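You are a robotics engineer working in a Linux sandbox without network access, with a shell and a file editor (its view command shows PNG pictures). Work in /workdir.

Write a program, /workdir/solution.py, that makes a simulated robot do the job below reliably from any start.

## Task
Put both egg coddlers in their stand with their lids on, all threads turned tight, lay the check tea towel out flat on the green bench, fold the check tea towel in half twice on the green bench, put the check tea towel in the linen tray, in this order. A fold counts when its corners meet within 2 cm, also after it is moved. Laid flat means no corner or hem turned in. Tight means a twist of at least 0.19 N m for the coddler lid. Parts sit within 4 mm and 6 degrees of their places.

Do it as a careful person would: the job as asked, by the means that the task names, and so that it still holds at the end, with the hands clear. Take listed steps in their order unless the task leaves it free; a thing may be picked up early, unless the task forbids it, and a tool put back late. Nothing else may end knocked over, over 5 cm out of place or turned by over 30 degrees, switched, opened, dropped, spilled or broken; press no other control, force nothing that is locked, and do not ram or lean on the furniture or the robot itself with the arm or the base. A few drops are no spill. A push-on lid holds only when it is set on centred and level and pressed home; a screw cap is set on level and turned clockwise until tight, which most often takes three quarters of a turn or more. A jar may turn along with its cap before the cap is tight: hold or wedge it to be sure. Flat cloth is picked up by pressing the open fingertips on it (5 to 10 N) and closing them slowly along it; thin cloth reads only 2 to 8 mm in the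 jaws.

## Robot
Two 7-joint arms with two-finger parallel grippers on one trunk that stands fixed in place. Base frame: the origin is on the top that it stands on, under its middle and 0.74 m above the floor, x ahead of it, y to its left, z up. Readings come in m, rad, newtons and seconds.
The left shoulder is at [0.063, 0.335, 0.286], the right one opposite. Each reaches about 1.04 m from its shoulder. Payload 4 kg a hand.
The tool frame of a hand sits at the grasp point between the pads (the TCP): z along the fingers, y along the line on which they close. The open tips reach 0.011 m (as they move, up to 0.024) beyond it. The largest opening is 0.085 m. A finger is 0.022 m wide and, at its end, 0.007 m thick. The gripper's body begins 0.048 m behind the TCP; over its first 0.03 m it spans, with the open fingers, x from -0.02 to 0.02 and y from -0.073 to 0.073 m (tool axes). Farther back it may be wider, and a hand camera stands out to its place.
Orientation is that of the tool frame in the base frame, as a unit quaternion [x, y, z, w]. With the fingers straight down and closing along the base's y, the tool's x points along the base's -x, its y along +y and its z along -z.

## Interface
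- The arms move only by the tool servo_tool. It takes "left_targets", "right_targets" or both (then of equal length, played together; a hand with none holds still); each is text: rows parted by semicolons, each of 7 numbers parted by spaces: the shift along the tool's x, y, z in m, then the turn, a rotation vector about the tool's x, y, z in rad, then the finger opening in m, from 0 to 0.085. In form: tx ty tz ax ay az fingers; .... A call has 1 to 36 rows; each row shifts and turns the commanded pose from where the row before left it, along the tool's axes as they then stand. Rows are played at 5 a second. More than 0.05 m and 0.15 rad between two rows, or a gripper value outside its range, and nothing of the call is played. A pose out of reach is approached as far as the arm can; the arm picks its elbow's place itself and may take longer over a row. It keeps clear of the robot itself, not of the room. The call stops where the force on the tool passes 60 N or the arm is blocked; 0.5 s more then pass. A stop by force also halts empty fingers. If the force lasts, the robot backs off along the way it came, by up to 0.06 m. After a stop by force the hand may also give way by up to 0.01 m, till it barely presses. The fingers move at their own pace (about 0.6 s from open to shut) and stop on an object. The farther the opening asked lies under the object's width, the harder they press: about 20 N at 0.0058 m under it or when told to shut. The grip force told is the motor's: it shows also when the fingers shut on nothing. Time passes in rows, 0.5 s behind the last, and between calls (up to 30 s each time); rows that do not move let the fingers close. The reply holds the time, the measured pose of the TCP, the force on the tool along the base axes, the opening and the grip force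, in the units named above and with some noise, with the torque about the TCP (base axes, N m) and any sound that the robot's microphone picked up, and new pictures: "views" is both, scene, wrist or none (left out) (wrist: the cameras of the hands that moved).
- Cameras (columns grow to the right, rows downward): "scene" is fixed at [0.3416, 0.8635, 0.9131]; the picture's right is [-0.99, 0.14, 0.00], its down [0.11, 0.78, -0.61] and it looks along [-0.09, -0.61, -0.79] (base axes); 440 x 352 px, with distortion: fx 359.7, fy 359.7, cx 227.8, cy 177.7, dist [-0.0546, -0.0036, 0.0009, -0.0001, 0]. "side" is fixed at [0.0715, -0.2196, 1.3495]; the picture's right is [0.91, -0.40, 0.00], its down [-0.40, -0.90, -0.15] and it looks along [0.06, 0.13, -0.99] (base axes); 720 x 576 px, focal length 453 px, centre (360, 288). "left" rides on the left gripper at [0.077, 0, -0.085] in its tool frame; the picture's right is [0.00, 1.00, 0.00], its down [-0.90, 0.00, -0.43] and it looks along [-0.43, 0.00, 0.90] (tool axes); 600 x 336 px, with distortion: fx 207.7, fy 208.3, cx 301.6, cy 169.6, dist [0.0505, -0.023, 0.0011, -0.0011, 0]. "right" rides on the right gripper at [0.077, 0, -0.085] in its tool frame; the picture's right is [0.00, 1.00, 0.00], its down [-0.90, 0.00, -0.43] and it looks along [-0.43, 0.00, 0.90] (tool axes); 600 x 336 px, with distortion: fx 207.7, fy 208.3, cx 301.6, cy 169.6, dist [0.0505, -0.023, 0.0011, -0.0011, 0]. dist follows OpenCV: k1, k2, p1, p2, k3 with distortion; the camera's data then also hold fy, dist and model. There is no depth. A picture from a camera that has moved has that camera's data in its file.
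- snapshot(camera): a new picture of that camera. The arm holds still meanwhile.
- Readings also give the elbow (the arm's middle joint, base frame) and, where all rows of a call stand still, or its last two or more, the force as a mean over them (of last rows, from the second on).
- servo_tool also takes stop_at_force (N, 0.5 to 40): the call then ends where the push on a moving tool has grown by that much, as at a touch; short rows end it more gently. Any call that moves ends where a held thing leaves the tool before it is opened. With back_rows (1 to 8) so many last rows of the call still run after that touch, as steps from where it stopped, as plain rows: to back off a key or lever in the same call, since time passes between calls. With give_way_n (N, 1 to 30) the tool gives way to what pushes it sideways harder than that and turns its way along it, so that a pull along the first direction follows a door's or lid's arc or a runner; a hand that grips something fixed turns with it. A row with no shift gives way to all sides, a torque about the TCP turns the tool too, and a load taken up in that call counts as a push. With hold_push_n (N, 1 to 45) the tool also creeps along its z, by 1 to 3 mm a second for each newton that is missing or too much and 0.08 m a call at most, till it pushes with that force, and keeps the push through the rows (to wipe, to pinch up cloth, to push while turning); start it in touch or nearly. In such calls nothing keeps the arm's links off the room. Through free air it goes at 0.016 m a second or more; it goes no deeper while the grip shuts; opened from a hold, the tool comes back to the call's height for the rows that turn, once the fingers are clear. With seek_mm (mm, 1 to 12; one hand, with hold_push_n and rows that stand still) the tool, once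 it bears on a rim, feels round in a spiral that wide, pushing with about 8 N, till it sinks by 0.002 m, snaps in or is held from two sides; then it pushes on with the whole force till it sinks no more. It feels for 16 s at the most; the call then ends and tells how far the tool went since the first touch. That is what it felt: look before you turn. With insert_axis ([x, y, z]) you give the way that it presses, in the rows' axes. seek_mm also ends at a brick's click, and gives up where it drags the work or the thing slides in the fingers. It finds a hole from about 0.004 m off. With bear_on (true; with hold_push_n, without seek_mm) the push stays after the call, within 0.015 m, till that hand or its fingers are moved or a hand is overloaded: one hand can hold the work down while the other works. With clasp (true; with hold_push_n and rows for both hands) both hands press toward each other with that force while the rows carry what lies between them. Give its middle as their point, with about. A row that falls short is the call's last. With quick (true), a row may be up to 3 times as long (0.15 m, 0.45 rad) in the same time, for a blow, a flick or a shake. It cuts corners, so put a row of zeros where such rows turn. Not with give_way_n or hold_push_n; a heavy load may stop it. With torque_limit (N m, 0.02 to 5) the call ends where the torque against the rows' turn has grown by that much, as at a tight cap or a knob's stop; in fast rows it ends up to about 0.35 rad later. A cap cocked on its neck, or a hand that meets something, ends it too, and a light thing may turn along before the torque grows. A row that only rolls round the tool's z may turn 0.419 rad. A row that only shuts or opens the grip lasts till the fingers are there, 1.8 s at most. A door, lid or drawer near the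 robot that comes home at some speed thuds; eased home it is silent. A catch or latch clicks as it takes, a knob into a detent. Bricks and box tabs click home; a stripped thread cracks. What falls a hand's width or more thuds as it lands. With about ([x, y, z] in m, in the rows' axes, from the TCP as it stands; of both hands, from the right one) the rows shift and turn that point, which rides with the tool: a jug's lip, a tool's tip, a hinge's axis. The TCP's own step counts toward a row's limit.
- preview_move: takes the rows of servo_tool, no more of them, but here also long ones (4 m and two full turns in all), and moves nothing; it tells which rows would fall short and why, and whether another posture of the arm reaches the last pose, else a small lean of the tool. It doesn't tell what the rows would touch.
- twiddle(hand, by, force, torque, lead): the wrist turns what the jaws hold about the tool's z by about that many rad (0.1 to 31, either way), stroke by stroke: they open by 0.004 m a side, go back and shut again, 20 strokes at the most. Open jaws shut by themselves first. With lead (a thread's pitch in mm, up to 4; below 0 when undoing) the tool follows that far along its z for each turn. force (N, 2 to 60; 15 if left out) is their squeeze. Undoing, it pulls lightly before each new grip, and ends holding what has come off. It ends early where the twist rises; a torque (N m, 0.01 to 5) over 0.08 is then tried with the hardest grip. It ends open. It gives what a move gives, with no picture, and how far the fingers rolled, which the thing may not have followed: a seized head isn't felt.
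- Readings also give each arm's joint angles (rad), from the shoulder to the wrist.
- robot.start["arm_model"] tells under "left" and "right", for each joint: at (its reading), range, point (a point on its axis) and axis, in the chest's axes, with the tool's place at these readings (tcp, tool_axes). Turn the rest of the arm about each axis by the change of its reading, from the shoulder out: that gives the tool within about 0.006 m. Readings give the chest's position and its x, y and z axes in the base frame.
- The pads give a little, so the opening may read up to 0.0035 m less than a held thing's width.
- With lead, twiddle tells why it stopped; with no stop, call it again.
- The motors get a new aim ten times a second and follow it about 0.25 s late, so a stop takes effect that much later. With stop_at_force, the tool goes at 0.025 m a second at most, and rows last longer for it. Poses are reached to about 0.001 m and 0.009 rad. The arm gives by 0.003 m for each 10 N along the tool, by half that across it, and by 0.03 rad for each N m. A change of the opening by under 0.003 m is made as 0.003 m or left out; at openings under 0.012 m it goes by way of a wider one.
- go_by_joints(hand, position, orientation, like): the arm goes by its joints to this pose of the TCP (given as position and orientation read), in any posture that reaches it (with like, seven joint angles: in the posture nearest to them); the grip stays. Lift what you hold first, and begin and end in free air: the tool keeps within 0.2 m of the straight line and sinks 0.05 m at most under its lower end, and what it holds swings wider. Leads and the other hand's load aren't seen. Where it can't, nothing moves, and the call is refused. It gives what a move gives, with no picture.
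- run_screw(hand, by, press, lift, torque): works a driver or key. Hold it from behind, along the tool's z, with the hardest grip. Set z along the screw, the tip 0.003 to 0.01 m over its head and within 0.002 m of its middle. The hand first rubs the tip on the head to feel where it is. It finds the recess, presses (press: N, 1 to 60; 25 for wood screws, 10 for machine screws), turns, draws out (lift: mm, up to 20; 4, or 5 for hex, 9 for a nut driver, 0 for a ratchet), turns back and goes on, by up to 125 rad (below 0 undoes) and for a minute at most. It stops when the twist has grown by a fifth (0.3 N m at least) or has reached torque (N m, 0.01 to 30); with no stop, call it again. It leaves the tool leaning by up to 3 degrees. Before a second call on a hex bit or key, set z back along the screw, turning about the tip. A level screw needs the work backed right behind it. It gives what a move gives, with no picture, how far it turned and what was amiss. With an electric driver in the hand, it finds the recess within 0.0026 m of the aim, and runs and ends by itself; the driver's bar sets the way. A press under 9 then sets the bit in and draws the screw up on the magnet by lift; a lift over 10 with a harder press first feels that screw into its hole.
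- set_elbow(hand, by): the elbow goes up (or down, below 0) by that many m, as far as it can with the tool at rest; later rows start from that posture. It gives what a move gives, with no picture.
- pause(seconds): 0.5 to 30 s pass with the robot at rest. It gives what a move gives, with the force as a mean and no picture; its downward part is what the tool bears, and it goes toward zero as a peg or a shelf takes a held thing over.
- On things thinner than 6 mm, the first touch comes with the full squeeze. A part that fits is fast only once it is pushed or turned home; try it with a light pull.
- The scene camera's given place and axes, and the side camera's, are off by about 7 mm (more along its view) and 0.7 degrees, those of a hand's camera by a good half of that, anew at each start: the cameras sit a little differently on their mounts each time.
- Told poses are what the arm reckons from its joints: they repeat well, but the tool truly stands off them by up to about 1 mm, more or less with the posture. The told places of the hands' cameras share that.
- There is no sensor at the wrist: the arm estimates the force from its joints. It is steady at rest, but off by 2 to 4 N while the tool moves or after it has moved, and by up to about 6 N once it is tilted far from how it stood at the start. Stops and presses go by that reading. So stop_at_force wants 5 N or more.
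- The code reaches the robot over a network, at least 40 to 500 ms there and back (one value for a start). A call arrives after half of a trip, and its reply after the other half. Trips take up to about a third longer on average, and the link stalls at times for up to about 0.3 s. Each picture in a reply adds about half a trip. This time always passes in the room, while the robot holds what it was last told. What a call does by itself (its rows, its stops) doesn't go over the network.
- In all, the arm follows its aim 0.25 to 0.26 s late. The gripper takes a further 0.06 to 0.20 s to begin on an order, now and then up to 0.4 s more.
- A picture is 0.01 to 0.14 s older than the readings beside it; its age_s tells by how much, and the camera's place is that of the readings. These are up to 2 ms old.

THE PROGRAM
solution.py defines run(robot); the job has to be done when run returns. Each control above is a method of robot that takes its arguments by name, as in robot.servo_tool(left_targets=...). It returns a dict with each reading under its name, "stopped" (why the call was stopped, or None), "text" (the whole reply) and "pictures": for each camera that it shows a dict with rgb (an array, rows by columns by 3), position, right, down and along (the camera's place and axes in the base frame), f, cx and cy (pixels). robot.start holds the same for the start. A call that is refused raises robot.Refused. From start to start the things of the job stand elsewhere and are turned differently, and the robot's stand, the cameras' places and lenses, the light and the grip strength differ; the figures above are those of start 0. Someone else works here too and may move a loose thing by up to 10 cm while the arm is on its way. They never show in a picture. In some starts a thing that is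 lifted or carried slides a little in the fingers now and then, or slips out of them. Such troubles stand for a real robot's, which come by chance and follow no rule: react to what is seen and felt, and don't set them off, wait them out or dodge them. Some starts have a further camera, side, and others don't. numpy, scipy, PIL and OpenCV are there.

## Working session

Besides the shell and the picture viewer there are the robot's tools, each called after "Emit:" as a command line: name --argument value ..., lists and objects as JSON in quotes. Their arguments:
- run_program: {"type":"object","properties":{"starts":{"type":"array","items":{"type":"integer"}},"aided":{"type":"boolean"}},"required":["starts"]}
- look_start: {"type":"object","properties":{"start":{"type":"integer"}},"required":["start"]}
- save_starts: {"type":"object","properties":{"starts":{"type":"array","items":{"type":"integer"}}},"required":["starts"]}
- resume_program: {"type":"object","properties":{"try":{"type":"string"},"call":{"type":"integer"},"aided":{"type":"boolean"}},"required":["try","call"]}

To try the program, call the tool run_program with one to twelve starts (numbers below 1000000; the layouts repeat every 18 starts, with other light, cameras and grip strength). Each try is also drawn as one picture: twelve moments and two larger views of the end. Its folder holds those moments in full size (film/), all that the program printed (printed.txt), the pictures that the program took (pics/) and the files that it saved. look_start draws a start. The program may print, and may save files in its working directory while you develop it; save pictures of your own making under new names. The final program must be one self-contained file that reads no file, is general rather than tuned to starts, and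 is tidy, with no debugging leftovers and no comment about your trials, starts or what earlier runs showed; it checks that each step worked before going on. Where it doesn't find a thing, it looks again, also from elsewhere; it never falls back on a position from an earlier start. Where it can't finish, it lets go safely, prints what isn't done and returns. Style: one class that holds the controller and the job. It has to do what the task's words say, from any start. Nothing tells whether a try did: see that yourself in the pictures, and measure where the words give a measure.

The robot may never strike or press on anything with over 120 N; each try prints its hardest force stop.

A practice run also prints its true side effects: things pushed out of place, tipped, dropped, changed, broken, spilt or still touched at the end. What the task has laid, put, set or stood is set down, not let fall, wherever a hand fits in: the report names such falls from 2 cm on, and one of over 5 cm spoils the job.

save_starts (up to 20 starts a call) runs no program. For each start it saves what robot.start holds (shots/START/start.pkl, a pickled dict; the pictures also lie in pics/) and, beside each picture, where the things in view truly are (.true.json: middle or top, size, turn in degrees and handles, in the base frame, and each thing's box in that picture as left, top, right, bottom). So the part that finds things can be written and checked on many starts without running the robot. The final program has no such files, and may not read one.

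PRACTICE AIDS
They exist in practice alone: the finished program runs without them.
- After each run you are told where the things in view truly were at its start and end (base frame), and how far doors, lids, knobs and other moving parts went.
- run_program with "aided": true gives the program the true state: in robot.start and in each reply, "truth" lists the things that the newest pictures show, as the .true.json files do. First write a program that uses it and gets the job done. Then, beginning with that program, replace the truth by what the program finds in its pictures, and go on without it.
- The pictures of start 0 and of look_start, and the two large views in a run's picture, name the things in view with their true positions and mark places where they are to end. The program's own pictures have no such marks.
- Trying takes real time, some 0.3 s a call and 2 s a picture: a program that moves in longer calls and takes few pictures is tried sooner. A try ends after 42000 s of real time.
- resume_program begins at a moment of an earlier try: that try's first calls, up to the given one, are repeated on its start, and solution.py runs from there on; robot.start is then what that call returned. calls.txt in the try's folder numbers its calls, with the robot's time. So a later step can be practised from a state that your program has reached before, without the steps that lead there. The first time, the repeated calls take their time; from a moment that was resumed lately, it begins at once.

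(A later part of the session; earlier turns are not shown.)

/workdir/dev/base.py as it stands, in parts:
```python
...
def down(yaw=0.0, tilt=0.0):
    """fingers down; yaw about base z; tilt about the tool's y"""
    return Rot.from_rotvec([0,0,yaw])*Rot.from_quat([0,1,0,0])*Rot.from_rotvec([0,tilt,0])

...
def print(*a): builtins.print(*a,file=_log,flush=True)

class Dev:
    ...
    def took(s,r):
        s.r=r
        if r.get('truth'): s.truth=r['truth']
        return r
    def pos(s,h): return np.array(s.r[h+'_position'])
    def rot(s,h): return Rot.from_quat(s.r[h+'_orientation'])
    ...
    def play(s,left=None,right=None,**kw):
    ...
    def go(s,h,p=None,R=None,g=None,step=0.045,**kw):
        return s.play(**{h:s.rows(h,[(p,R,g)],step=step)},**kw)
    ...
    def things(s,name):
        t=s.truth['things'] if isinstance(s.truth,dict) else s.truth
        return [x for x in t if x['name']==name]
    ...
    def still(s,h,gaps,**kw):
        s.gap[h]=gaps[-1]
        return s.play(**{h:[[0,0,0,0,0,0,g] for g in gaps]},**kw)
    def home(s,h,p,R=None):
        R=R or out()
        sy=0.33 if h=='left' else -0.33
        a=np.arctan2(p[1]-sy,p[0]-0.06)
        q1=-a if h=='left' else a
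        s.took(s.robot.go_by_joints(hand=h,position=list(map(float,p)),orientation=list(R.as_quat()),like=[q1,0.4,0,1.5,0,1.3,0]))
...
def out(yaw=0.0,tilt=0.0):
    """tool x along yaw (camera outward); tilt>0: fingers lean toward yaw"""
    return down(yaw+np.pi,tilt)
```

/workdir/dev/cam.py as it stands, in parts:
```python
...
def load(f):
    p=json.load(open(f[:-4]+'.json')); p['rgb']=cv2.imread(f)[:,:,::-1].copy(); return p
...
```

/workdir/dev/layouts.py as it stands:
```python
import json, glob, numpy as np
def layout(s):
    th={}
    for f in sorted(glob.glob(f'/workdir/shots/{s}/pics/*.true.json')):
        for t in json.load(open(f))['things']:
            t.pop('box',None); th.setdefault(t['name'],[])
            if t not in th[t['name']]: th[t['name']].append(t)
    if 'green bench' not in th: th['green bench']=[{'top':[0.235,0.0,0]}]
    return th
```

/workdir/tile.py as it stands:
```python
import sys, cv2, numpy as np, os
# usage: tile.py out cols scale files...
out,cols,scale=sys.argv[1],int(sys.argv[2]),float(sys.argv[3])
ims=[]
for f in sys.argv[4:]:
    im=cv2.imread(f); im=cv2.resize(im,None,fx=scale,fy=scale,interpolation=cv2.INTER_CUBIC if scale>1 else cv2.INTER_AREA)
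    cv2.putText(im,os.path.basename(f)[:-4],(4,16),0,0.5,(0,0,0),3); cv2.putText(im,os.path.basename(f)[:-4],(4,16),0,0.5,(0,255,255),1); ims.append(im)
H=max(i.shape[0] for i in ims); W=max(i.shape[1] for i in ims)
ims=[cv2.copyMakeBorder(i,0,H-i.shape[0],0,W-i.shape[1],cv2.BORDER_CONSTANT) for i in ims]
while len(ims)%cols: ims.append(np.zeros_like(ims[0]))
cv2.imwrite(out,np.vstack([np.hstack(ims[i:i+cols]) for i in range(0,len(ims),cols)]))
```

```bash
cd /workdir && python3 dev/fit.py && python3 - <<'E'
import sys; sys.path.insert(0,'dev')
from layouts import *
for s in range(18):
    th=layout(s); b=np.array([0.06,0.33])
    f=lambda t:'(%.2f,%.2f r%.2f)'%(*t['centre'][:2],np.linalg.norm(np.array(t['centre'][:2])-b))
    print(s,'front %.3f y %.2f'%(th['green bench'][0]['top'][0]+0.34,th['green bench'][0]['top'][1]),'S',*map(f,th['coddler stand']),'J',*map(f,th['egg coddler']),'L',*map(f,th['coddler lid']),'T',np.round(th['dry tray'][0]['top'][:2],2))
E
```

```text
0 ['0.052 3 [ 0.318 -0.046]', '0.044 0 [ 0.334 -0.046]']
1 ['0.032 -6 [ 0.282 -0.058]', '0.032 0 [ 0.294 -0.054]']
2 ['0.072 -90 [0.306 0.054]', '0.032 0 [0.294 0.106]']
3 ['0.016 -3 [ 0.29 -0.05]', '0.016 0 [ 0.31  -0.046]']
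4 ['0.032 -6 [ 0.282 -0.066]', '0.032 0 [ 0.294 -0.05 ]']
5 ['0.030 0 [0.346 0.322]', '0.030 0 [0.346 0.322]']
6 ['0.017 48 [ 0.218 -0.086]', '0.004 0 [ 0.374 -0.066]']
7 ['0.108 -90 [0.322 0.018]', '0.060 0 [0.318 0.086]']
8 ['0.016 -15 [0.294 0.03 ]', '0.012 0 [0.366 0.042]']
9 ['0.048 0 [0.33  0.018]', '0.048 0 [0.33  0.018]']
10 ['0.024 -90 [0.406 0.318]', '0.009 0 [ 0.366 -0.09 ]']
11 ['0.056 0 [0.322 0.054]', '0.056 0 [0.322 0.054]']
12 ['0.032 0 [ 0.294 -0.03 ]', '0.032 0 [ 0.294 -0.03 ]']
13 ['-0.004 -15 [ 0.346 -0.05 ]', '-0.006 0 [ 0.378 -0.038]']
14 ['-0.012 78 [0.254 0.218]', '-0.017 0 [0.29  0.162]']
15 ['0.052 0 [ 0.326 -0.078]', '0.052 0 [ 0.326 -0.078]']
16 ['0.036 -90 [0.294 0.322]', '0.008 0 [0.27  0.126]']
17 ['0.004 -6 [0.31  0.322]', '-0.008 0 [0.33  0.322]']
0 front 0.575 y -0.05 S (0.17,0.23 r0.15) J (0.44,0.31 r0.38) (0.46,0.40 r0.40) L (0.25,0.41 r0.21) (0.31,0.30 r0.25) T [ 0.34 -0.41]
1 front 0.525 y -0.05 S (0.29,0.20 r0.26) J (0.39,0.14 r0.38) (0.15,0.21 r0.15) L (0.23,0.38 r0.17) (0.34,0.36 r0.28) T [ 0.28 -0.39]
2 front 0.525 y 0.00 S (0.31,0.48 r0.29) J (0.39,0.27 r0.34) (0.18,0.19 r0.19) L (0.16,0.43 r0.14) (0.47,0.36 r0.41) T [ 0.29 -0.33]
3 front 0.525 y -0.05 S (0.23,0.19 r0.22) J (0.31,0.33 r0.25) (0.43,0.09 r0.44) L (0.30,0.45 r0.27) (0.40,0.30 r0.34) T [ 0.34 -0.37]
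4 front 0.525 y -0.05 S (0.20,0.21 r0.18) J (0.18,0.35 r0.12) (0.37,0.18 r0.34) L (0.34,0.43 r0.30) (0.43,0.36 r0.37) T [ 0.34 -0.41]
5 front 0.575 y 0.00 S (0.17,0.09 r0.26) J (0.39,0.24 r0.34) (0.23,0.26 r0.18) L (0.45,0.36 r0.40) (0.31,0.50 r0.30) T [ 0.4 -0.3]
6 front 0.575 y -0.05 S (0.39,0.16 r0.37) J (0.22,0.31 r0.16) (0.33,0.34 r0.27) L (0.44,0.28 r0.39) (0.45,0.43 r0.40) T [ 0.39 -0.39]
7 front 0.575 y -0.05 S (0.32,0.42 r0.27) J (0.09,0.17 r0.17) (0.39,0.08 r0.42) L (0.49,0.20 r0.45) (0.48,0.33 r0.42) T [ 0.3  -0.44]
8 front 0.575 y 0.05 S (0.25,0.28 r0.20) J (0.33,0.48 r0.31) (0.18,0.40 r0.14) L (0.50,0.23 r0.45) (0.40,0.38 r0.34) T [ 0.31 -0.27]
9 front 0.575 y 0.00 S (0.45,0.29 r0.39) J (0.21,0.29 r0.15) (0.32,0.31 r0.26) L (0.39,0.48 r0.36) (0.20,0.51 r0.23) T [ 0.38 -0.3 ]
10 front 0.575 y -0.05 S (0.15,0.11 r0.24) J (0.38,0.31 r0.32) (0.23,0.34 r0.17) L (0.35,0.19 r0.32) (0.40,0.43 r0.35) T [ 0.3 -0.4]
11 front 0.575 y 0.00 S (0.32,0.29 r0.26) J (0.21,0.14 r0.24) (0.21,0.40 r0.17) L (0.52,0.26 r0.47) (0.36,0.49 r0.34) T [ 0.37 -0.27]
12 front 0.525 y -0.05 S (0.24,0.23 r0.21) J (0.43,0.48 r0.40) (0.38,0.11 r0.39) L (0.26,0.41 r0.21) (0.42,0.35 r0.36) T [ 0.34 -0.34]
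13 front 0.575 y 0.00 S (0.34,0.19 r0.31) J (0.20,0.49 r0.22) (0.20,0.41 r0.16) L (0.39,0.40 r0.33) (0.18,0.22 r0.16) T [ 0.35 -0.33]
14 front 0.475 y 0.20 S (0.34,0.44 r0.30) J (0.26,0.55 r0.30) (-0.01,0.56 r0.24) L (0.35,0.69 r0.47) (0.08,0.68 r0.35) T [ 0.24 -0.1 ]
15 front 0.575 y 0.00 S (0.20,0.20 r0.19) J (0.21,0.38 r0.15) (0.28,0.48 r0.27) L (0.33,0.34 r0.27) (0.38,0.46 r0.35) T [ 0.29 -0.41]
16 front 0.475 y 0.20 S (0.04,0.64 r0.31) J (0.41,0.57 r0.42) (0.18,0.42 r0.15) L (0.26,0.62 r0.36) (0.36,0.68 r0.46) T [ 0.29 -0.18]
17 front 0.525 y -0.05 S (0.17,0.09 r0.26) J (0.28,0.30 r0.22) (0.33,0.10 r0.35) L (0.45,0.33 r0.39) (0.43,0.22 r0.38) T [ 0.3  -0.41]
```

View /workdir/view/a.png

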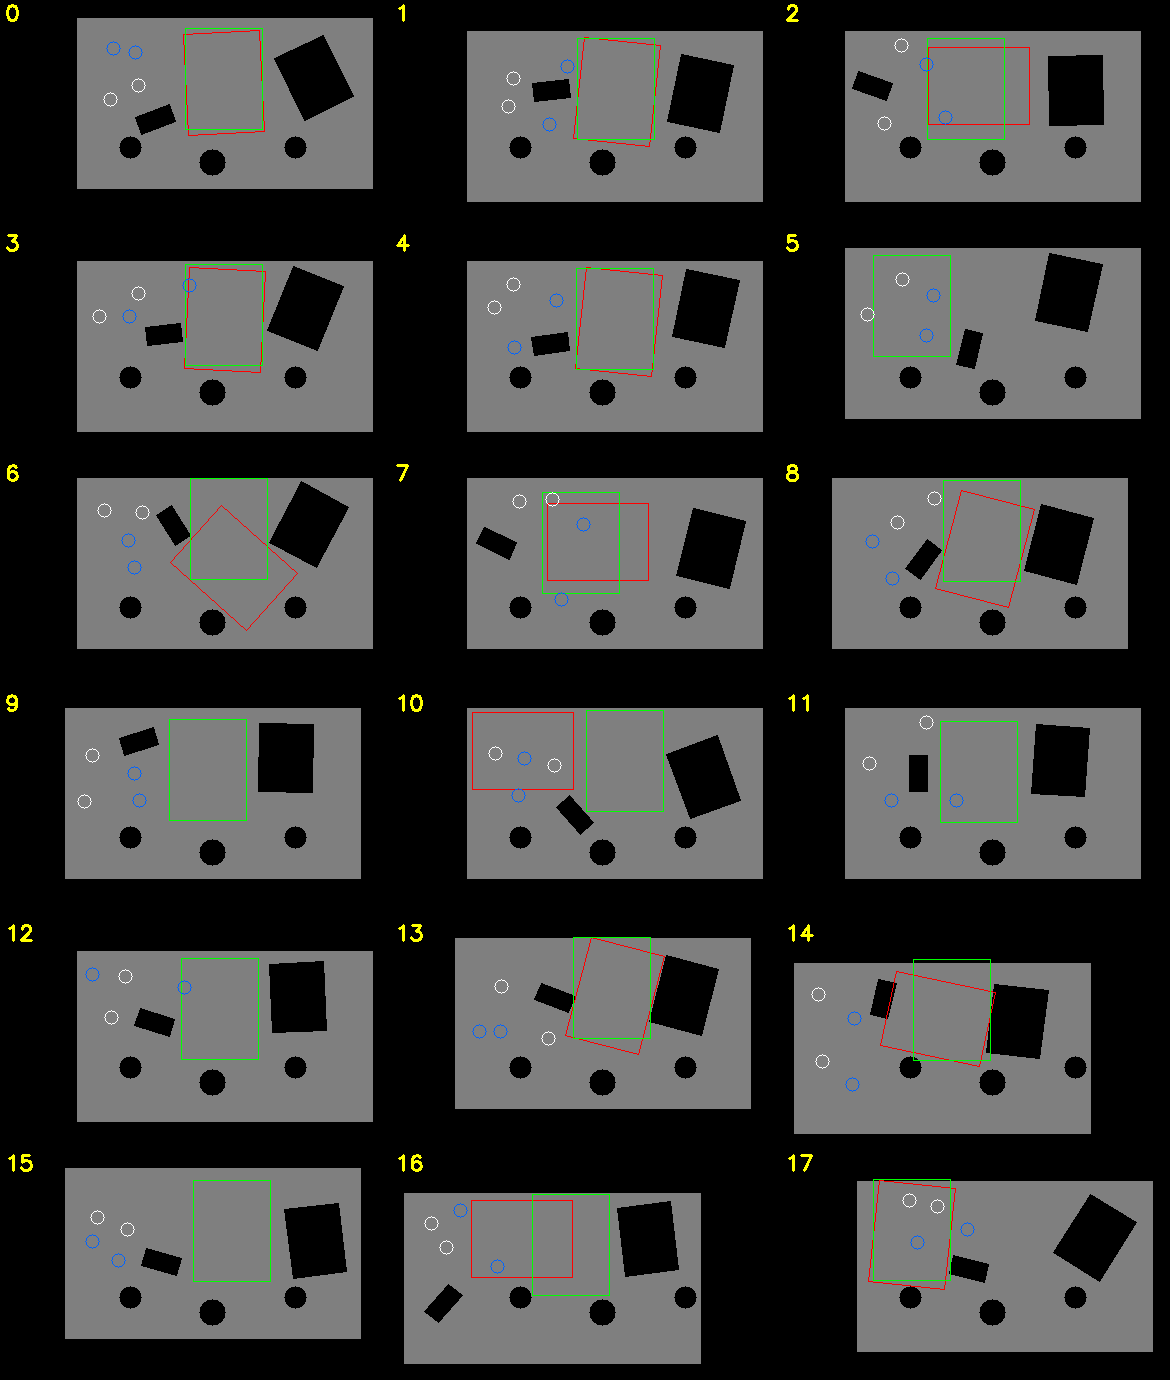

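```bash
cd /workdir
cut -c1-190 runs/007_start1/log.txt | sed -n 1,40p; tail -30 runs/007_start1/printed.txt | cut -c1-400
```

```text
over z 0.1052 Mz 0.05 R 0.44 [3.9, 1.8, 3.6] tool 126 jar [0.385, 0.14] 111.0 lid 22.0 1 turned 360.0  
press z 0.0977 Mz -0.01 R 0.43 [3.9, 1.9, 3.6] tool 126 jar [0.385, 0.14] 111.0 lid 23.0 7 turned 719.0  
turn0 z 0.0911 Mz 0.02 R 0.45 [3.9, 1.9, 3.6] tool -166 jar [0.388, 0.139] 93.0 lid 92.0 0 turned 632.0  
regrip z 0.0932 Mz 0.05 R 0.44 [3.9, 1.8, 3.7] tool 132 jar [0.388, 0.139] 93.0 lid 92.0 1 turned 632.0  
turn1 z 0.091 Mz 0.13 R 0.43 [3.9, 1.8, 3.7] tool -160 jar [0.39, 0.136] 55.0 lid 160.0 0 turned 526.0  
regrip z 0.093 Mz 0.05 R 0.46 [3.9, 1.9, 3.6] tool 138 jar [0.39, 0.136] 55.0 lid 160.0 1 turned 526.0  
held z 0.3124 Mz -0.06 R 0.42 [7.1, 2.5, 4.2] tool 124 jar [0.42, 0.102] 42.0 lid 147.0 2 turned 526.0  
tw z 0.3124 Mz 0.17 R 0.24 [6.1, 0.8, 4.4] tool 122 jar [0.42, 0.102] 41.0 lid 145.0 2 turned 527.0  
tw z 0.3123 Mz 0.15 R 0.54 [8.5, 0.4, 4.8] tool 119 jar [0.42, 0.102] 41.0 lid 142.0 2 turned 530.0  
tw z 0.3126 Mz 0.14 R 0.39 [8.0, 0.7, 4.3] tool 116 jar [0.421, 0.102] 41.0 lid 139.0 2 turned 533.0  
tw z 0.3128 Mz 0.21 R 0.17 [6.8, 1.7, 4.5] tool 114 jar [0.42, 0.102] 41.0 lid 137.0 2 turned 535.0  
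tw z 0.3125 Mz 0.24 R 0.26 [7.5, 1.5, 4.1] tool 111 jar [0.42, 0.102] 41.0 lid 134.0 2 turned 538.0  
tw z 0.3124 Mz 0.33 R 0.23 [7.9, 1.6, 4.2] tool 108 jar [0.421, 0.102] 41.0 lid 133.0 2 turned 539.0  
tw z 0.3126 Mz 0.26 R 0.08 [7.7, 1.8, 3.2] tool 105 jar [0.421, 0.102] 41.0 lid 132.0 2 turned 540.0  
tw z 0.3122 Mz 0.32 R 0.1 [7.7, 3.2, 3.8] tool 102 jar [0.421, 0.103] 41.0 lid 132.0 2 turned 540.0  
tw z 0.3124 Mz 0.3 R -0.1 [5.6, 3.1, 4.9] tool 99 jar [0.42, 0.103] 41.0 lid 131.0 2 turned 541.0  
tw z 0.3125 Mz 0.17 R 0.01 [7.1, 2.6, 4.6] tool 96 jar [0.421, 0.103] 41.0 lid 130.0 2 turned 542.0  
tw z 0.3122 Mz 0.32 R 0.21 [8.3, 1.9, 5.4] tool 93 jar [0.421, 0.103] 41.0 lid 128.0 2 turned 544.0  
tw z 0.3122 Mz 0.23 R 0.21 [8.3, 1.7, 5.3] tool 90 jar [0.421, 0.103] 41.0 lid 127.0 2 turned 545.0  
tw z 0.3119 Mz 0.2 R 0.35 [8.8, 2.2, 5.5] tool 88 jar [0.421, 0.103] 41.0 lid 127.0 2 turned 545.0  
tw z 0.3117 Mz 0.31 R 0.21 [8.5, 2.0, 4.7] tool 85 jar [0.421, 0.103] 41.0 lid 127.0 2 turned 545.0  
tw z 0.3117 Mz 0.24 R 0.19 [8.3, 2.2, 4.6] tool 76 jar [0.421, 0.102] 41.0 lid 126.0 2 turned 546.0  
tw z 0.3121 Mz 0.25 R 0.02 [7.5, 1.4, 6.0] tool 67 jar [0.421, 0.102] 41.0 lid 126.0 2 turned 546.0  
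tw z 0.3119 Mz 0.28 R -0.05 [7.3, 0.0, 5.8] tool 59 jar [0.421, 0.102] 41.0 lid 126.0 2 turned 546.0  
tw z 0.3121 Mz 0.2 R 0.06 [7.2, -1.7, 5.1] tool 50 jar [0.421, 0.102] 41.0 lid 126.0 2 turned 546.0  
tw z 0.3121 Mz 0.3 R -0.04 [6.3, -1.6, 5.0] tool 42 jar [0.421, 0.102] 41.0 lid 126.0 2 turned 546.0  
tw z 0.3115 Mz 0.22 R 0.21 [7.4, -1.9, 4.4] tool 33 jar [0.421, 0.101] 41.0 lid 126.0 2 turned 546.0  
tw z 0.3117 Mz 0.22 R 0.22 [7.3, -1.1, 5.2] tool 25 jar [0.421, 0.102] 41.0 lid 126.0 2 turned 546.0  
tw z 0.3116 Mz 0.23 R 0.34 [6.3, -0.9, 4.5] tool 16 jar [0.42, 0.102] 41.0 lid 126.0 2 turned 546.0  
back z 0.3122 Mz -0.26 R 0.52 [5.6, -3.8, 6.1] tool 17 jar [0.419, 0.102] 42.0 lid 127.0 2 turned 546.0  
open z 0.3126 Mz -0.03 R 0.54 [5.6, 1.0, 2.7] tool 17 jar [0.419, 0.103] 42.0 lid 126.0 2 turned 547.0  
```

```bash
cd /workdir && ls runs/00*/pics | grep -c png; ls runs/003_start0/pics runs/004_start4/pics | tr '\n' ' '; python3 tile.py view/a.png 3 0.9 shots/{0,4,9,13,14,16}/pics/*_left.png
```

```text
212
runs/003_start0/pics: 000_left.json 000_left.png 000_right.json 000_right.png 000_scene.json 000_scene.png 000_side.json 000_side.png 001_right.json 001_right.png 003_right.json 003_right.png 005_right.json 005_right.png 006_right.json 006_right.png 008_scene.json 008_scene.png 009_left.json 009_left.png 009_scene.json 009_scene.png 011_left.json 011_left.png  runs/004_start4/pics: 000_left.json 000_left.png 000_right.json 000_right.png 000_scene.json 000_scene.png 000_side.json 000_side.png 005_right.json 005_right.png 007_right.json 007_right.png 009_right.json 009_right.png 011_scene.json 011_scene.png 012_left.json 012_left.png 015_scene.json 015_scene.png 016_left.json 016_left.png 
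```

View /workdir/view/a.png

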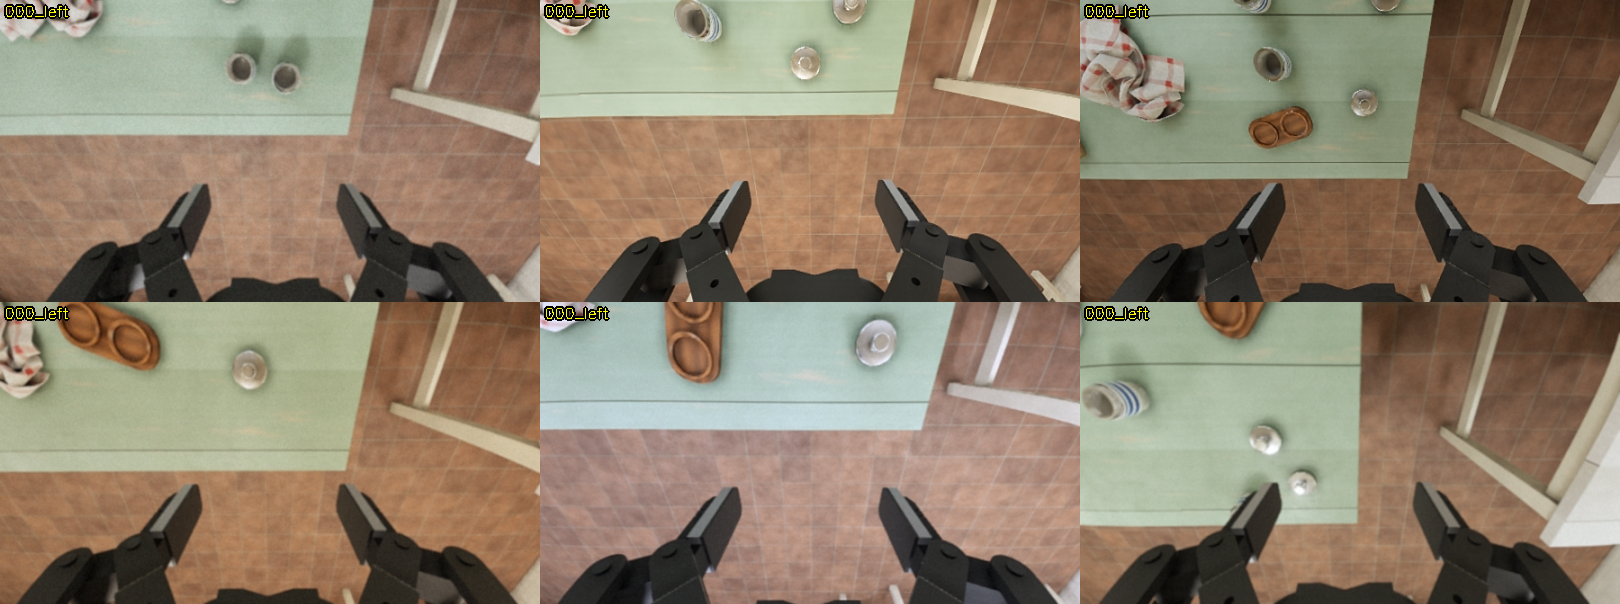

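```bash
cd /workdir && cat > dev/e7.py <<'E'
def near(d,name,p):
    return min(d.things(name),key=lambda t:np.linalg.norm(np.array(t['centre'][:2])-p[:2]))
def run(robot):
    d=Dev(robot); h='left'
    x=d.pos('left')[0]
    lay=min([(abs(x-a),b) for a,b in {0.44:1,0.4966:6,0.3873:9,0.4907:12,0.5061:0}.items()])[1]
    ci,li={1:(0,1),6:(1,1),9:(1,0),12:(1,1),0:(0,1)}[lay]
    c=np.array(d.things('egg coddler')[ci]['centre']); l=np.array(d.things('coddler lid')[li]['centre']); st=d.things('coddler stand')[0]
    d.home('right',[0.42,-0.1,0.25],down(np.pi/2,-1.45))
    d.home(h,[c[0],c[1],0.2]); rel0=[None]
    def state(tag):
        a=near(d,'egg coddler',c); b=near(d,'coddler lid',c); r=d.r
        rel=(b['yaw']-a['yaw'])%360
        if rel0[0] is None: rel0[0]=rel
        print(tag,'z',d.pos(h)[2],'Mz',r[h+'_moment'][2],'gap',r[h+'_finger_gap'],r[h+'_grip_force'],'R',r['right_moment'][2],r['right_wrist_force'],'tool %.0f'%np.degrees(np.arctan2(*d.rot(h).apply([1,0,0])[1::-1])),'jar',a['centre'][:2],a['yaw'],'lid',b['centre'][2],b['yaw'],b['tilt'],'turned',(rel0[0]-rel)%360+360,(r['stopped'] or '')[8:70],[(k,v) for k,v in r.items() if not k.startswith(('left_','right_','chest','truth','pictures','text','stopped','time_s','arm_model')) and 'joints allow' not in k] or '')
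    c=np.array(near(d,'egg coddler',c)['centre']); top=c[2]+0.029
    d.go(h,[l[0],l[1],0.14],out(0),0.075); l=np.array(near(d,'coddler lid',l)['centre']); d.go(h,[l[0],l[1],0.024]); d.still(h,[0]); 
    d.go(h,[l[0],l[1],0.14]); d.go(h,[c[0],c[1],0.14],out(2.2)); d.go(h,[c[0],c[1],top+0.029]); state('over')
    d.still(h,[0]*8,hold_push_n=10); state('press')
    for stroke in range(2):
        d.play(**{h:[[0,0,0,0,0,0.3,0]]*17},hold_push_n=10); state('turn%d'%stroke)
        p=d.pos(h); c=np.array(near(d,'egg coddler',c)['centre'])
        d.still(h,[0.075]); d.go(h,p+[0,0,0.01]); 
        d.play(**{h:[[0,0,0,0,0,-0.4,0.075]]*13}); d.go(h,[c[0],c[1],near(d,'coddler lid',c)['centre'][2]+0.0065]); d.still(h,[0]);state('regrip')
    d.go(h,[c[0],c[1],0.2]); d.go(h,[0.42,0.1,0.295],out(np.pi/2+0.6)); c=np.array([0.42,0.1,0])
    d.go('right',[0.42,0.1,0.25],views='both'); d.still('right',[0,0]); d.took(robot.pause(seconds=1)); state('held')
    if lay in (0,9):
        for tq in (0.12,0.2,0.3,0.45,0.6,0.8):
            d.took(robot.twiddle(hand=h,by=1.0,force=30,torque=tq,lead=2)); state('twiddle %.2f'%tq); print(d.r['text'][-300:])
    else:
        for i in range(24):
            d.play(**{h:[[0,0,0,0,0,0.07,0]]}); state('tw')
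        d.play(**{h:[[0,0,0,0,0,-0.03,0]]}); state('back')
    d.still(h,[0.075]); state('open')
    d.go(h,d.pos(h)+[0,0,0.05]); d.go('right',[0.42,0.1,0.2])
E
cat dev/base.py dev/e7.py > solution.py
```

```text
(no output)
```

Emit:
run_program --starts '[0,1,9,12]' --aided true

```text
start 0: the program ran to its end; ended at 146 s after 35 calls; force stops 0; side effects: ec cup0 is still touched; picture: runs/008_start0/film.png
truly, at the start (base frame, m): coddler stand middle [0.172, 0.228, 0.01], turned -160.0 degrees; egg coddler middle [0.439, 0.31, 0.029], turned 176.0 degrees; egg coddler middle [0.455, 0.396, 0.029], turned 30.0 degrees; coddler lid middle [0.254, 0.41, 0.018], turned -158.0 degrees; coddler lid middle [0.309, 0.297, 0.018], turned 40.0 degrees; check tea towel middle [0.302, -0.044, 0.018], its own corners [[0.331, 0.069, 0.003], [0.247, 0.047, 0.001], [0.262, 0.001, 0.034], [0.377, -0.112, 0.001]], 24% lying open; green bench top [0.235, -0.05, 0.0], turned 90.0 degrees; dry tray top [0.339, -0.406, 0.006], turned 116.0 degrees
truly, at the end (base frame, m): coddler stand middle [0.172, 0.228, 0.01], turned -160.0 degrees; egg coddler middle [0.42, 0.1, 0.2], turned 89.0 degrees; egg coddler middle [0.455, 0.396, 0.029], turned 30.0 degrees; coddler lid middle [0.254, 0.41, 0.018], turned -158.0 degrees; coddler lid middle [0.42, 0.1, 0.238], turned -101.0 degrees; check tea towel middle [0.302, -0.044, 0.018], its own corners [[0.331, 0.069, 0.003], [0.247, 0.047, 0.001], [0.262, 0.001, 0.034], [0.377, -0.112, 0.001]], 24% lying open; green bench top [0.235, -0.05, 0.0], turned 90.0 degrees; dry tray top [0.339, -0.406, 0.006], turned 116.0 degrees

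start 1: the program ran to its end; ended at 97 s after 54 calls; force stops 1, the hardest at 60 N; side effects: ec lid1 is still touched; picture: runs/008_start1/film.png
truly, at the start (base frame, m): coddler stand middle [0.287, 0.205, 0.01], turned 6.0 degrees; egg coddler middle [0.385, 0.14, 0.029], turned 111.0 degrees; egg coddler middle [0.151, 0.212, 0.029], turned 119.0 degrees; coddler lid middle [0.225, 0.377, 0.018], turned -158.0 degrees; coddler lid middle [0.338, 0.357, 0.018], turned -104.0 degrees; check tea towel middle [0.319, -0.029, 0.02], its own corners [[0.38, 0.07, 0.004], [0.291, 0.074, 0.001], [0.296, 0.003, 0.059], [0.435, -0.127, 0.001]], 27% lying open; green bench top [0.185, -0.05, 0.0], turned 90.0 degrees; dry tray top [0.276, -0.392, 0.006], turned 78.0 degrees
truly, at the end (base frame, m): coddler stand middle [0.287, 0.205, 0.01], turned 6.0 degrees; egg coddler middle [0.469, 0.178, 0.029], turned 22.0 degrees; egg coddler middle [0.151, 0.212, 0.029], turned 119.0 degrees; coddler lid middle [0.225, 0.377, 0.018], turned -158.0 degrees; coddler lid middle [0.42, 0.121, 0.218], turned -75.0 degrees; check tea towel middle [0.319, -0.029, 0.02], its own corners [[0.38, 0.07, 0.004], [0.291, 0.074, 0.001], [0.296, 0.003, 0.059], [0.435, -0.127, 0.001]], 27% lying open; green bench top [0.185, -0.05, 0.0], turned 90.0 degrees; dry tray top [0.276, -0.392, 0.006], turned 78.0 degrees

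start 9: the program ran to its end; ended at 151 s after 35 calls; force stops 0; side effects: ec cup1 is still touched; picture: runs/008_start9/film.png
truly, at the start (base frame, m): coddler stand middle [0.445, 0.294, 0.01], turned -162.0 degrees; egg coddler middle [0.21, 0.293, 0.029], turned 111.0 degrees; egg coddler middle [0.315, 0.312, 0.029], turned -66.0 degrees; coddler lid middle [0.388, 0.481, 0.018], turned -75.0 degrees; coddler lid middle [0.205, 0.513, 0.018], turned -36.0 degrees; check tea towel middle [0.325, 0.011, 0.02], its own corners [[0.392, 0.099, 0.005], [0.311, 0.126, 0.001], [0.293, 0.044, 0.052], [0.392, -0.085, 0.001]], 25% lying open; green bench top [0.235, 0.0, 0.0], turned 90.0 degrees; dry tray top [0.378, -0.295, 0.006], turned 89.0 degrees; linen tray middle [0.378, -0.295, 0.015], turned 89.0 degrees
truly, at the end (base frame, m): coddler stand middle [0.445, 0.294, 0.01], turned -162.0 degrees; egg coddler middle [0.21, 0.293, 0.029], turned 111.0 degrees; egg coddler middle [0.42, 0.102, 0.199], turned -143.0 degrees; coddler lid middle [0.42, 0.102, 0.237], turned 149.0 degrees; coddler lid middle [0.205, 0.513, 0.018], turned -36.0 degrees; check tea towel middle [0.325, 0.011, 0.02], its own corners [[0.392, 0.099, 0.005], [0.311, 0.126, 0.001], [0.293, 0.044, 0.052], [0.392, -0.085, 0.001]], 25% lying open; green bench top [0.235, 0.0, 0.0], turned 90.0 degrees; dry tray top [0.378, -0.295, 0.006], turned 89.0 degrees; linen tray middle [0.378, -0.295, 0.015], turned 89.0 degrees

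start 12: the program ran to its end; ended at 110 s after 54 calls; force stops 0; side effects: ec cup1 is still touched; picture: runs/008_start12/film.png
truly, at the start (base frame, m): coddler stand middle [0.24, 0.231, 0.01], turned -18.0 degrees; egg coddler middle [0.433, 0.48, 0.029], turned -126.0 degrees; egg coddler middle [0.379, 0.114, 0.029], turned 21.0 degrees; coddler lid middle [0.26, 0.405, 0.018], turned 23.0 degrees; coddler lid middle [0.424, 0.349, 0.018], turned -114.0 degrees; check tea towel middle [0.25, -0.127, 0.02], its own corners [[0.326, -0.031, 0.006], [0.238, -0.015, 0.001], [0.239, -0.071, 0.037], [0.311, -0.23, 0.002]], 23% lying open; green bench top [0.185, -0.05, 0.0], turned 90.0 degrees; dry tray top [0.341, -0.342, 0.006], turned 93.0 degrees; linen tray middle [0.341, -0.342, 0.015], turned 93.0 degrees
truly, at the end (base frame, m): coddler stand middle [0.24, 0.231, 0.01], turned -18.0 degrees; egg coddler middle [0.433, 0.48, 0.029], turned -126.0 degrees; egg coddler middle [0.42, 0.101, 0.2], turned -64.0 degrees; coddler lid middle [0.26, 0.405, 0.018], turned 23.0 degrees; coddler lid middle [0.42, 0.102, 0.238], turned 107.0 degrees; check tea towel middle [0.25, -0.127, 0.02], its own corners [[0.326, -0.031, 0.006], [0.238, -0.015, 0.001], [0.239, -0.071, 0.037], [0.311, -0.23, 0.002]], 23% lying open; green bench top [0.185, -0.05, 0.0], turned 90.0 degrees; dry tray top [0.341, -0.342, 0.006], turned 93.0 degrees
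```

```bash
cd /workdir && for s in 0 9; do grep -a "^twiddle\|^held\|^press\|^turn\|^regrip" runs/008_start$s/log.txt | cut -c1-420; done; cut -c1-150 runs/008_start12/log.txt; head -7 runs/008_start1/log.txt | cut -c1-200
```

```text
press z 0.0724 Mz 0.12 gap 0.0567 19.6 R 0.8 [3.1, -9.7, 1.2] tool 126 jar [0.439, 0.31] 176.0 lid 0.07 163.0 0 turned 363.0  
turn0 z 0.0668 Mz 0.13 gap 0.0564 18.3 R 0.82 [3.2, -9.5, 1.2] tool -166 jar [0.44, 0.31] 162.0 lid 0.068 -132.0 0 turned 644.0  
regrip z 0.0749 Mz -0.15 gap 0.0573 19.4 R 0.83 [3.2, -9.6, 1.1] tool 131 jar [0.44, 0.311] 163.0 lid 0.068 -132.0 0 turned 645.0  
turn1 z 0.066 Mz 0.03 gap 0.0564 18.4 R 0.82 [3.1, -9.7, 1.1] tool -160 jar [0.441, 0.31] 111.0 lid 0.067 -58.0 0 turned 519.0  
regrip z 0.0737 Mz 0.05 gap 0.0573 19.7 R 0.83 [3.3, -9.6, 0.9] tool 137 jar [0.441, 0.31] 111.0 lid 0.067 -58.0 0 turned 519.0  
held z 0.2945 Mz -0.03 gap 0.0573 19.8 R 0.57 [3.5, -5.5, -0.1] tool 124 jar [0.42, 0.101] 99.0 lid 0.287 -70.0 1 turned 519.0  
twiddle 0.12 z 0.2948 Mz 0.15 gap 0.0708 0.2 R 0.77 [2.3, -6.9, 3.4] tool 119 jar [0.42, 0.101] 99.0 lid 0.288 -74.0 1 turned 523.0 t at the wrist rose to the torque asked for [('fingers rolled', 0.035), ('strokes', 2)]
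twiddle 0.20 z 0.2948 Mz 0.02 gap 0.0708 0.1 R 0.71 [2.8, -8.9, 0.9] tool 112 jar [0.42, 0.101] 99.0 lid 0.288 -80.0 1 turned 529.0 t at the wrist rose to the torque asked for [('fingers rolled', 0.035), ('strokes', 2)]
twiddle 0.30 z 0.2944 Mz 0.04 gap 0.0708 0.1 R 1.16 [4.5, -7.7, 3.9] tool 104 jar [0.42, 0.101] 99.0 lid 0.287 -89.0 1 turned 538.0 t at the wrist rose to the torque asked for [('fingers rolled', 0.035), ('strokes', 2)]
twiddle 0.45 z 0.2942 Mz 0.02 gap 0.0711 0.1 R 0.45 [0.6, -7.0, 1.0] tool 87 jar [0.42, 0.101] 90.0 lid 0.287 -101.0 1 turned 541.0 t at the wrist rose to the torque asked for [('fingers rolled', 0.279), ('strokes', 2)]
twiddle 0.60 z 0.2939 Mz -0.03 gap 0.0717 0.1 R 0.81 [3.5, -7.2, 1.3] tool 30 jar [0.42, 0.101] 89.0 lid 0.287 -101.0 1 turned 540.0  [('fingers rolled', 0.995), ('strokes', 1)]
twiddle 0.80 z 0.2933 Mz 0.01 gap 0.0711 0.1 R 0.73 [3.1, -7.5, 1.3] tool -28 jar [0.42, 0.101] 89.0 lid 0.287 -101.0 1 turned 540.0  [('fingers rolled', 0.995), ('strokes', 1)]
press z 0.0784 Mz 0.06 gap 0.0569 34.1 R -0.09 [-0.6, -0.9, -0.5] tool 126 jar [0.316, 0.313] -66.0 lid 0.072 50.0 8 turned 361.0  
turn0 z 0.0737 Mz 0.1 gap 0.0569 32.2 R -0.09 [-0.6, -0.9, -0.6] tool -166 jar [0.317, 0.311] -104.0 lid 0.068 116.0 0 turned 617.0  
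regrip z 0.0742 Mz 0.18 gap 0.0573 34.1 R -0.1 [-0.7, -0.9, -0.6] tool 132 jar [0.317, 0.312] -104.0 lid 0.068 117.0 0 turned 616.0  
turn1 z 0.0718 Mz 0.1 gap 0.0569 32.7 R -0.11 [-0.7, -0.9, -0.7] tool -160 jar [0.319, 0.31] -130.0 lid 0.067 -174.0 0 turned 521.0  
regrip z 0.0735 Mz 0.05 gap 0.0573 33.8 R -0.1 [-0.7, -0.8, -0.5] tool 138 jar [0.319, 0.31] -130.0 lid 0.067 -174.0 0 turned 521.0  
held z 0.2949 Mz 0.03 gap 0.0573 33.6 R 0.11 [-0.2, -2.2, -0.8] tool 125 jar [0.42, 0.101] -143.0 lid 0.288 173.0 0 turned 521.0  
twiddle 0.12 z 0.2948 Mz 0.03 gap 0.0714 0.0 R -0.04 [-0.8, -1.9, -0.8] tool 119 jar [0.42, 0.101] -143.0 lid 0.288 166.0 0 turned 528.0 t at the wrist rose to the torque asked for [('fingers rolled', 0.035), ('strokes', 2)]
twiddle 0.20 z 0.295 Mz 0.03 gap 0.0714 0.0 R -0.01 [-0.7, -0.7, -1.7] tool 114 jar [0.42, 0.101] -143.0 lid 0.288 159.0 0 turned 535.0 t at the wrist rose to the torque asked for [('fingers rolled', 0.035), ('strokes', 2)]
twiddle 0.30 z 0.295 Mz -0.05 gap 0.0714 0.0 R 0.01 [-0.6, -1.3, -0.2] tool 108 jar [0.42, 0.101] -143.0 lid 0.288 150.0 0 turned 544.0 t at the wrist rose to the torque asked for [('fingers rolled', 0.017), ('strokes', 2)]
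twiddle 0.45 z 0.2951 Mz 0.15 gap 0.0714 0.0 R 0.11 [-0.7, -1.7, 0.2] tool 100 jar [0.42, 0.101] -143.0 lid 0.288 148.0 0 turned 546.0 t at the wrist rose to the torque asked for [('fingers rolled', 0.017), ('strokes', 2)]
twiddle 0.60 z 0.2951 Mz -0.01 gap 0.0718 0.1 R 0.05 [-0.1, -0.9, -1.9] tool 90 jar [0.42, 0.101] -143.0 lid 0.288 148.0 0 turned 546.0 t at the wrist rose to the torque asked for [('fingers rolled', 0.017), ('strokes', 2)]
twiddle 0.80 z 0.295 Mz -0.07 gap 0.0714 0.0 R 0.11 [0.1, -0.4, -1.0] tool 66 jar [0.42, 0.101] -143.0 lid 0.288 149.0 0 turned 545.0 t at the wrist rose to the torque asked for [('fingers rolled', 0.367), ('strokes', 2)]
over z 0.0867 Mz 0.13 gap 0.0576 20.6 R -0.61 [-2.0, -2.2, 1.5] tool 126 jar [0.379, 0.114] 21.0 lid 0.08 13.0 0 turned 360.0  
press z 0.0755 Mz 0.12 gap 0.0576 20.8 R -0.58 [-2.0, -2.1, 1.5] tool 126 jar [0.378, 0.114] 21.0 lid 0.07 13.0 0 turned 360.0  
turn0 z 0.0716 Mz 0.06 gap 0.0576 20.9 R -0.58 [-1.9, -2.2, 1.5] tool -166 jar [0.379, 0.115] 18.0 lid 0.068 81.0 0 turned 649.0  
regrip z 0.0745 Mz 0.05 gap 0.0572 20.3 R -0.58 [-2.0, -2.2, 1.6] tool 132 jar [0.379, 0.115] 18.0 lid 0.068 81.0 0 turned 649.0  
turn1 z 0.067 Mz 0.2 gap 0.0568 19.8 R -0.57 [-2.0, -2.3, 1.5] tool -160 jar [0.381, 0.115] -48.0 lid 0.067 145.0 0 turned 519.0  
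regrip z 0.0732 Mz 0.27 gap 0.0572 20.4 R -0.59 [-2.0, -2.3, 1.5] tool 137 jar [0.381, 0.116] -47.0 lid 0.067 145.0 0 turned 520.0  
held z 0.2946 Mz 0.21 gap 0.0572 20.3 R -0.21 [-0.8, -1.9, 1.8] tool 124 jar [0.42, 0.1] -60.0 lid 0.288 132.0 1 turned 520.0  
tw z 0.2946 Mz 0.35 gap 0.0568 20.1 R -0.57 [-0.4, -1.8, 1.3] tool 121 jar [0.42, 0.1] -61.0 lid 0.288 131.0 1 turned 520.0  
tw z 0.295 Mz 0.31 gap 0.0568 19.6 R -0.63 [-0.5, -1.6, 1.9] tool 117 jar [0.42, 0.1] -61.0 lid 0.288 127.0 1 turned 524.0  
tw z 0.2949 Mz 0.41 gap 0.0568 19.9 R -0.8 [-1.1, -1.8, 1.9] tool 113 jar [0.42, 0.1] -61.0 lid 0.288 123.0 1 turned 528.0  
tw z 0.2943 Mz 0.42 gap 0.0564 19.2 R -0.8 [-0.7, -1.7, 1.1] tool 109 jar [0.42, 0.1] -61.0 lid 0.288 119.0 1 turned 532.0  
tw z 0.2948 Mz 0.42 gap 0.0564 20.6 R -0.74 [-0.5, -2.1, 1.1] tool 105 jar [0.42, 0.099] -62.0 lid 0.288 116.0 1 turned 534.0  
tw z 0.2951 Mz 0.46 gap 0.0564 20.7 R -0.77 [-0.6, -1.4, 1.0] tool 101 jar [0.42, 0.1] -62.0 lid 0.288 112.0 1 turned 538.0  
tw z 0.2945 Mz 0.56 gap 0.0564 19.8 R -0.78 [-0.4, -2.1, 0.9] tool 97 jar [0.421, 0.1] -63.0 lid 0.288 109.0 1 turned 540.0  
tw z 0.2949 Mz 0.67 gap 0.0568 20.4 R -0.96 [-0.6, -1.9, 1.4] tool 93 jar [0.421, 0.1] -65.0 lid 0.288 107.0 2 turned 540.0  
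tw z 0.2949 Mz 0.48 gap 0.0576 20.6 R -0.8 [-0.1, -1.1, 1.7] tool 89 jar [0.42, 0.101] -65.0 lid 0.288 107.0 2 turned 540.0  
tw z 0.295 Mz 0.34 gap 0.0576 20.9 R -0.8 [0.4, -1.3, 1.7] tool 84 jar [0.42, 0.101] -65.0 lid 0.288 107.0 2 turned 540.0  
tw z 0.295 Mz 0.32 gap 0.0576 21.3 R -0.69 [0.6, -1.4, 1.9] tool 81 jar [0.42, 0.101] -65.0 lid 0.288 107.0 2 turned 540.0  
tw z 0.2947 Mz 0.34 gap 0.0568 20.5 R -0.46 [0.9, -1.2, 1.7] tool 76 jar [0.421, 0.101] -64.0 lid 0.288 107.0 2 turned 541.0  
tw z 0.2951 Mz 0.49 gap 0.0564 19.8 R -0.66 [0.1, -0.9, 1.5] tool 73 jar [0.421, 0.101] -65.0 lid 0.288 107.0 2 turned 540.0  
tw z 0.2949 Mz 0.65 gap 0.0572 20.8 R -0.83 [1.0, -1.1, 1.9] tool 69 jar [0.421, 0.1] -65.0 lid 0.288 106.0 2 turned 541.0  
tw z 0.2949 Mz 0.61 gap 0.0576 20.9 R -0.67 [1.4, -1.1, 1.7] tool 65 jar [0.421, 0.101] -65.0 lid 0.288 107.0 2 turned 540.0  
tw z 0.2949 Mz 0.44 gap 0.0576 20.6 R -0.57 [1.2, -1.4, 1.7] tool 61 jar [0.42, 0.101] -65.0 lid 0.288 107.0 2 turned 540.0  
tw z 0.2952 Mz 0.28 gap 0.0572 20.5 R -0.58 [1.9, -1.8, 1.9] tool 56 jar [0.421, 0.101] -65.0 lid 0.288 107.0 2 turned 540.0  
tw z 0.295 Mz 0.16 gap 0.0568 19.9 R -0.51 [2.7, -2.5, 1.7] tool 52 jar [0.421, 0.1] -65.0 lid 0.288 107.0 2 turned 540.0  
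tw z 0.295 Mz 0.59 gap 0.0568 20.8 R -0.72 [1.7, -1.7, 1.4] tool 49 jar [0.421, 0.1] -65.0 lid 0.288 106.0 2 turned 541.0  
tw z 0.2949 Mz 0.6 gap 0.0572 21.1 R -0.67 [1.3, -1.6, 1.4] tool 45 jar [0.421, 0.1] -65.0 lid 0.288 106.0 2 turned 541.0  
tw z 0.2952 Mz 0.53 gap 0.0576 20.4 R -0.66 [1.2, -1.7, 1.0] tool 41 jar [0.421, 0.101] -65.0 lid 0.288 107.0 2 turned 540.0  
tw z 0.2949 Mz 0.46 gap 0.0576 20.8 R -0.56 [1.3, -1.9, 1.2] tool 36 jar [0.421, 0.1] -65.0 lid 0.288 107.0 2 turned 540.0  
tw z 0.2949 Mz 0.28 gap 0.0572 20.9 R -0.45 [1.1, -3.1, 1.6] tool 32 jar [0.42, 0.1] -65.0 lid 0.288 107.0 2 turned 540.0  
tw z 0.2953 Mz 0.52 gap 0.0564 20.3 R -0.78 [1.2, -2.4, 1.5] tool 28 jar [0.421, 0.1] -65.0 lid 0.288 107.0 2 turned 540.0  
back z 0.2949 Mz -0.03 gap 0.0564 19.6 R -0.5 [1.8, -3.0, 1.3] tool 29 jar [0.421, 0.1] -64.0 lid 0.288 108.0 2 turned 540.0  
open z 0.2961 Mz 0.07 gap 0.0748 0.0 R -0.54 [-1.4, -1.2, 0.7] tool 28 jar [0.42, 0.101] -64.0 lid 0.288 107.0 2 turned 541.0  
stopped: stopped in row 2 (left hand): the force on the tool passed its limit at 60 N (the readings are from after the stop); the commanded pose is now the measured one
over z 0.0962 Mz -0.03 gap 0.0228 37.4 R 0.41 [4.2, 1.6, 3.3] tool 126 jar [0.385, 0.14] 111.0 lid 0.074 20.0 6 turned 360.0 in row 2 (left hand): the force on the tool passed its limit a [('stops so 
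press z 0.0961 Mz -0.04 gap 0.0228 38.0 R 0.42 [4.3, 1.6, 3.3] tool 126 jar [0.385, 0.14] 111.0 lid 0.074 20.0 6 turned 360.0  [('stops so far', '1, the hardest at 60 N')]
stopped: stopped in row 7 (left hand): the held thing left the tool; the commanded pose is now the measured one
turn0 z 0.097 Mz 0.03 gap 0.0 28.5 R 0.42 [4.3, 1.6, 3.2] tool 32 jar [0.395, 0.15] 82.0 lid 0.074 -45.0 9 turned 396.0 in row 7 (left hand): the held thing left the tool; the comman [('stops so far',
regrip z 0.0778 Mz 0.07 gap 0.0578 37.2 R 0.42 [4.3, 1.6, 3.4] tool -136 jar [0.394, 0.151] 83.0 lid 0.072 -47.0 20 turned 399.0  [('stops so far', '1, the hardest at 60 N')]
turn1 z 0.0388 Mz 0.09 gap 0.0578 37.0 R 0.43 [4.3, 1.6, 3.4] tool -69 jar [0.461, 0.174] 21.0 lid 0.033 21.0 46 turned 629.0  [('stops so far', '1, the hardest at 60 N')]
```

```bash
cd /workdir
mkdir -p src && python3 - <<'E'
import pickle,numpy as np
d=pickle.load(open('/workdir/shots/0/start.pkl','rb'))
print({k:(type(v).__name__) for k,v in d.items() if not k.startswith(('left_','right_'))})
for h in ('left','right'):
    m=d['arm_model'][h]; print(h,{k:np.round(v,3).tolist() for k,v in m.items()})
print(d['arm_model'].keys())
for s in range(18):
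    e=pickle.load(open(f'/workdir/shots/{s}/start.pkl','rb')); print(s,e['chest position'],np.round(e['left_position'],2),np.round(e['right_position'],2),np.round(e['arm_model']['left']['point'][1],3),end=' | ')
E
python3 tile.py view/a.png 2 1 runs/008_start12/film/*0[36]*.png 2>/dev/null; ls runs/008_start12/film
```

```text
{'stopped': 'NoneType', 'text': 'str', 'time_s': 'float', 'chest position': 'list', 'chest axes': 'list', 'pictures': 'dict', 'arm_model': 'dict'}
00_0s.png
01_16s.png
02_22s.png
03_39s.png
04_47s.png
05_66s.png
06_72s.png
07_80s.png
08_85s.png
09_96s.png
10_101s.png
11_110s.pngTraceback (most recent call last):
  File "<stdin>", line 5, in <module>
    return _wrapfunc(a, 'round', decimals=decimals, out=out)
    return _wrapit(obj, method, *args, **kwds)
    result = getattr(arr, method)(*args, **kwds)
numpy._core._exceptions._UFuncOutputCastingError: Cannot cast ufunc 'multiply' output from dtype('float64') to dtype('bool') with casting rule 'same_kind'
```

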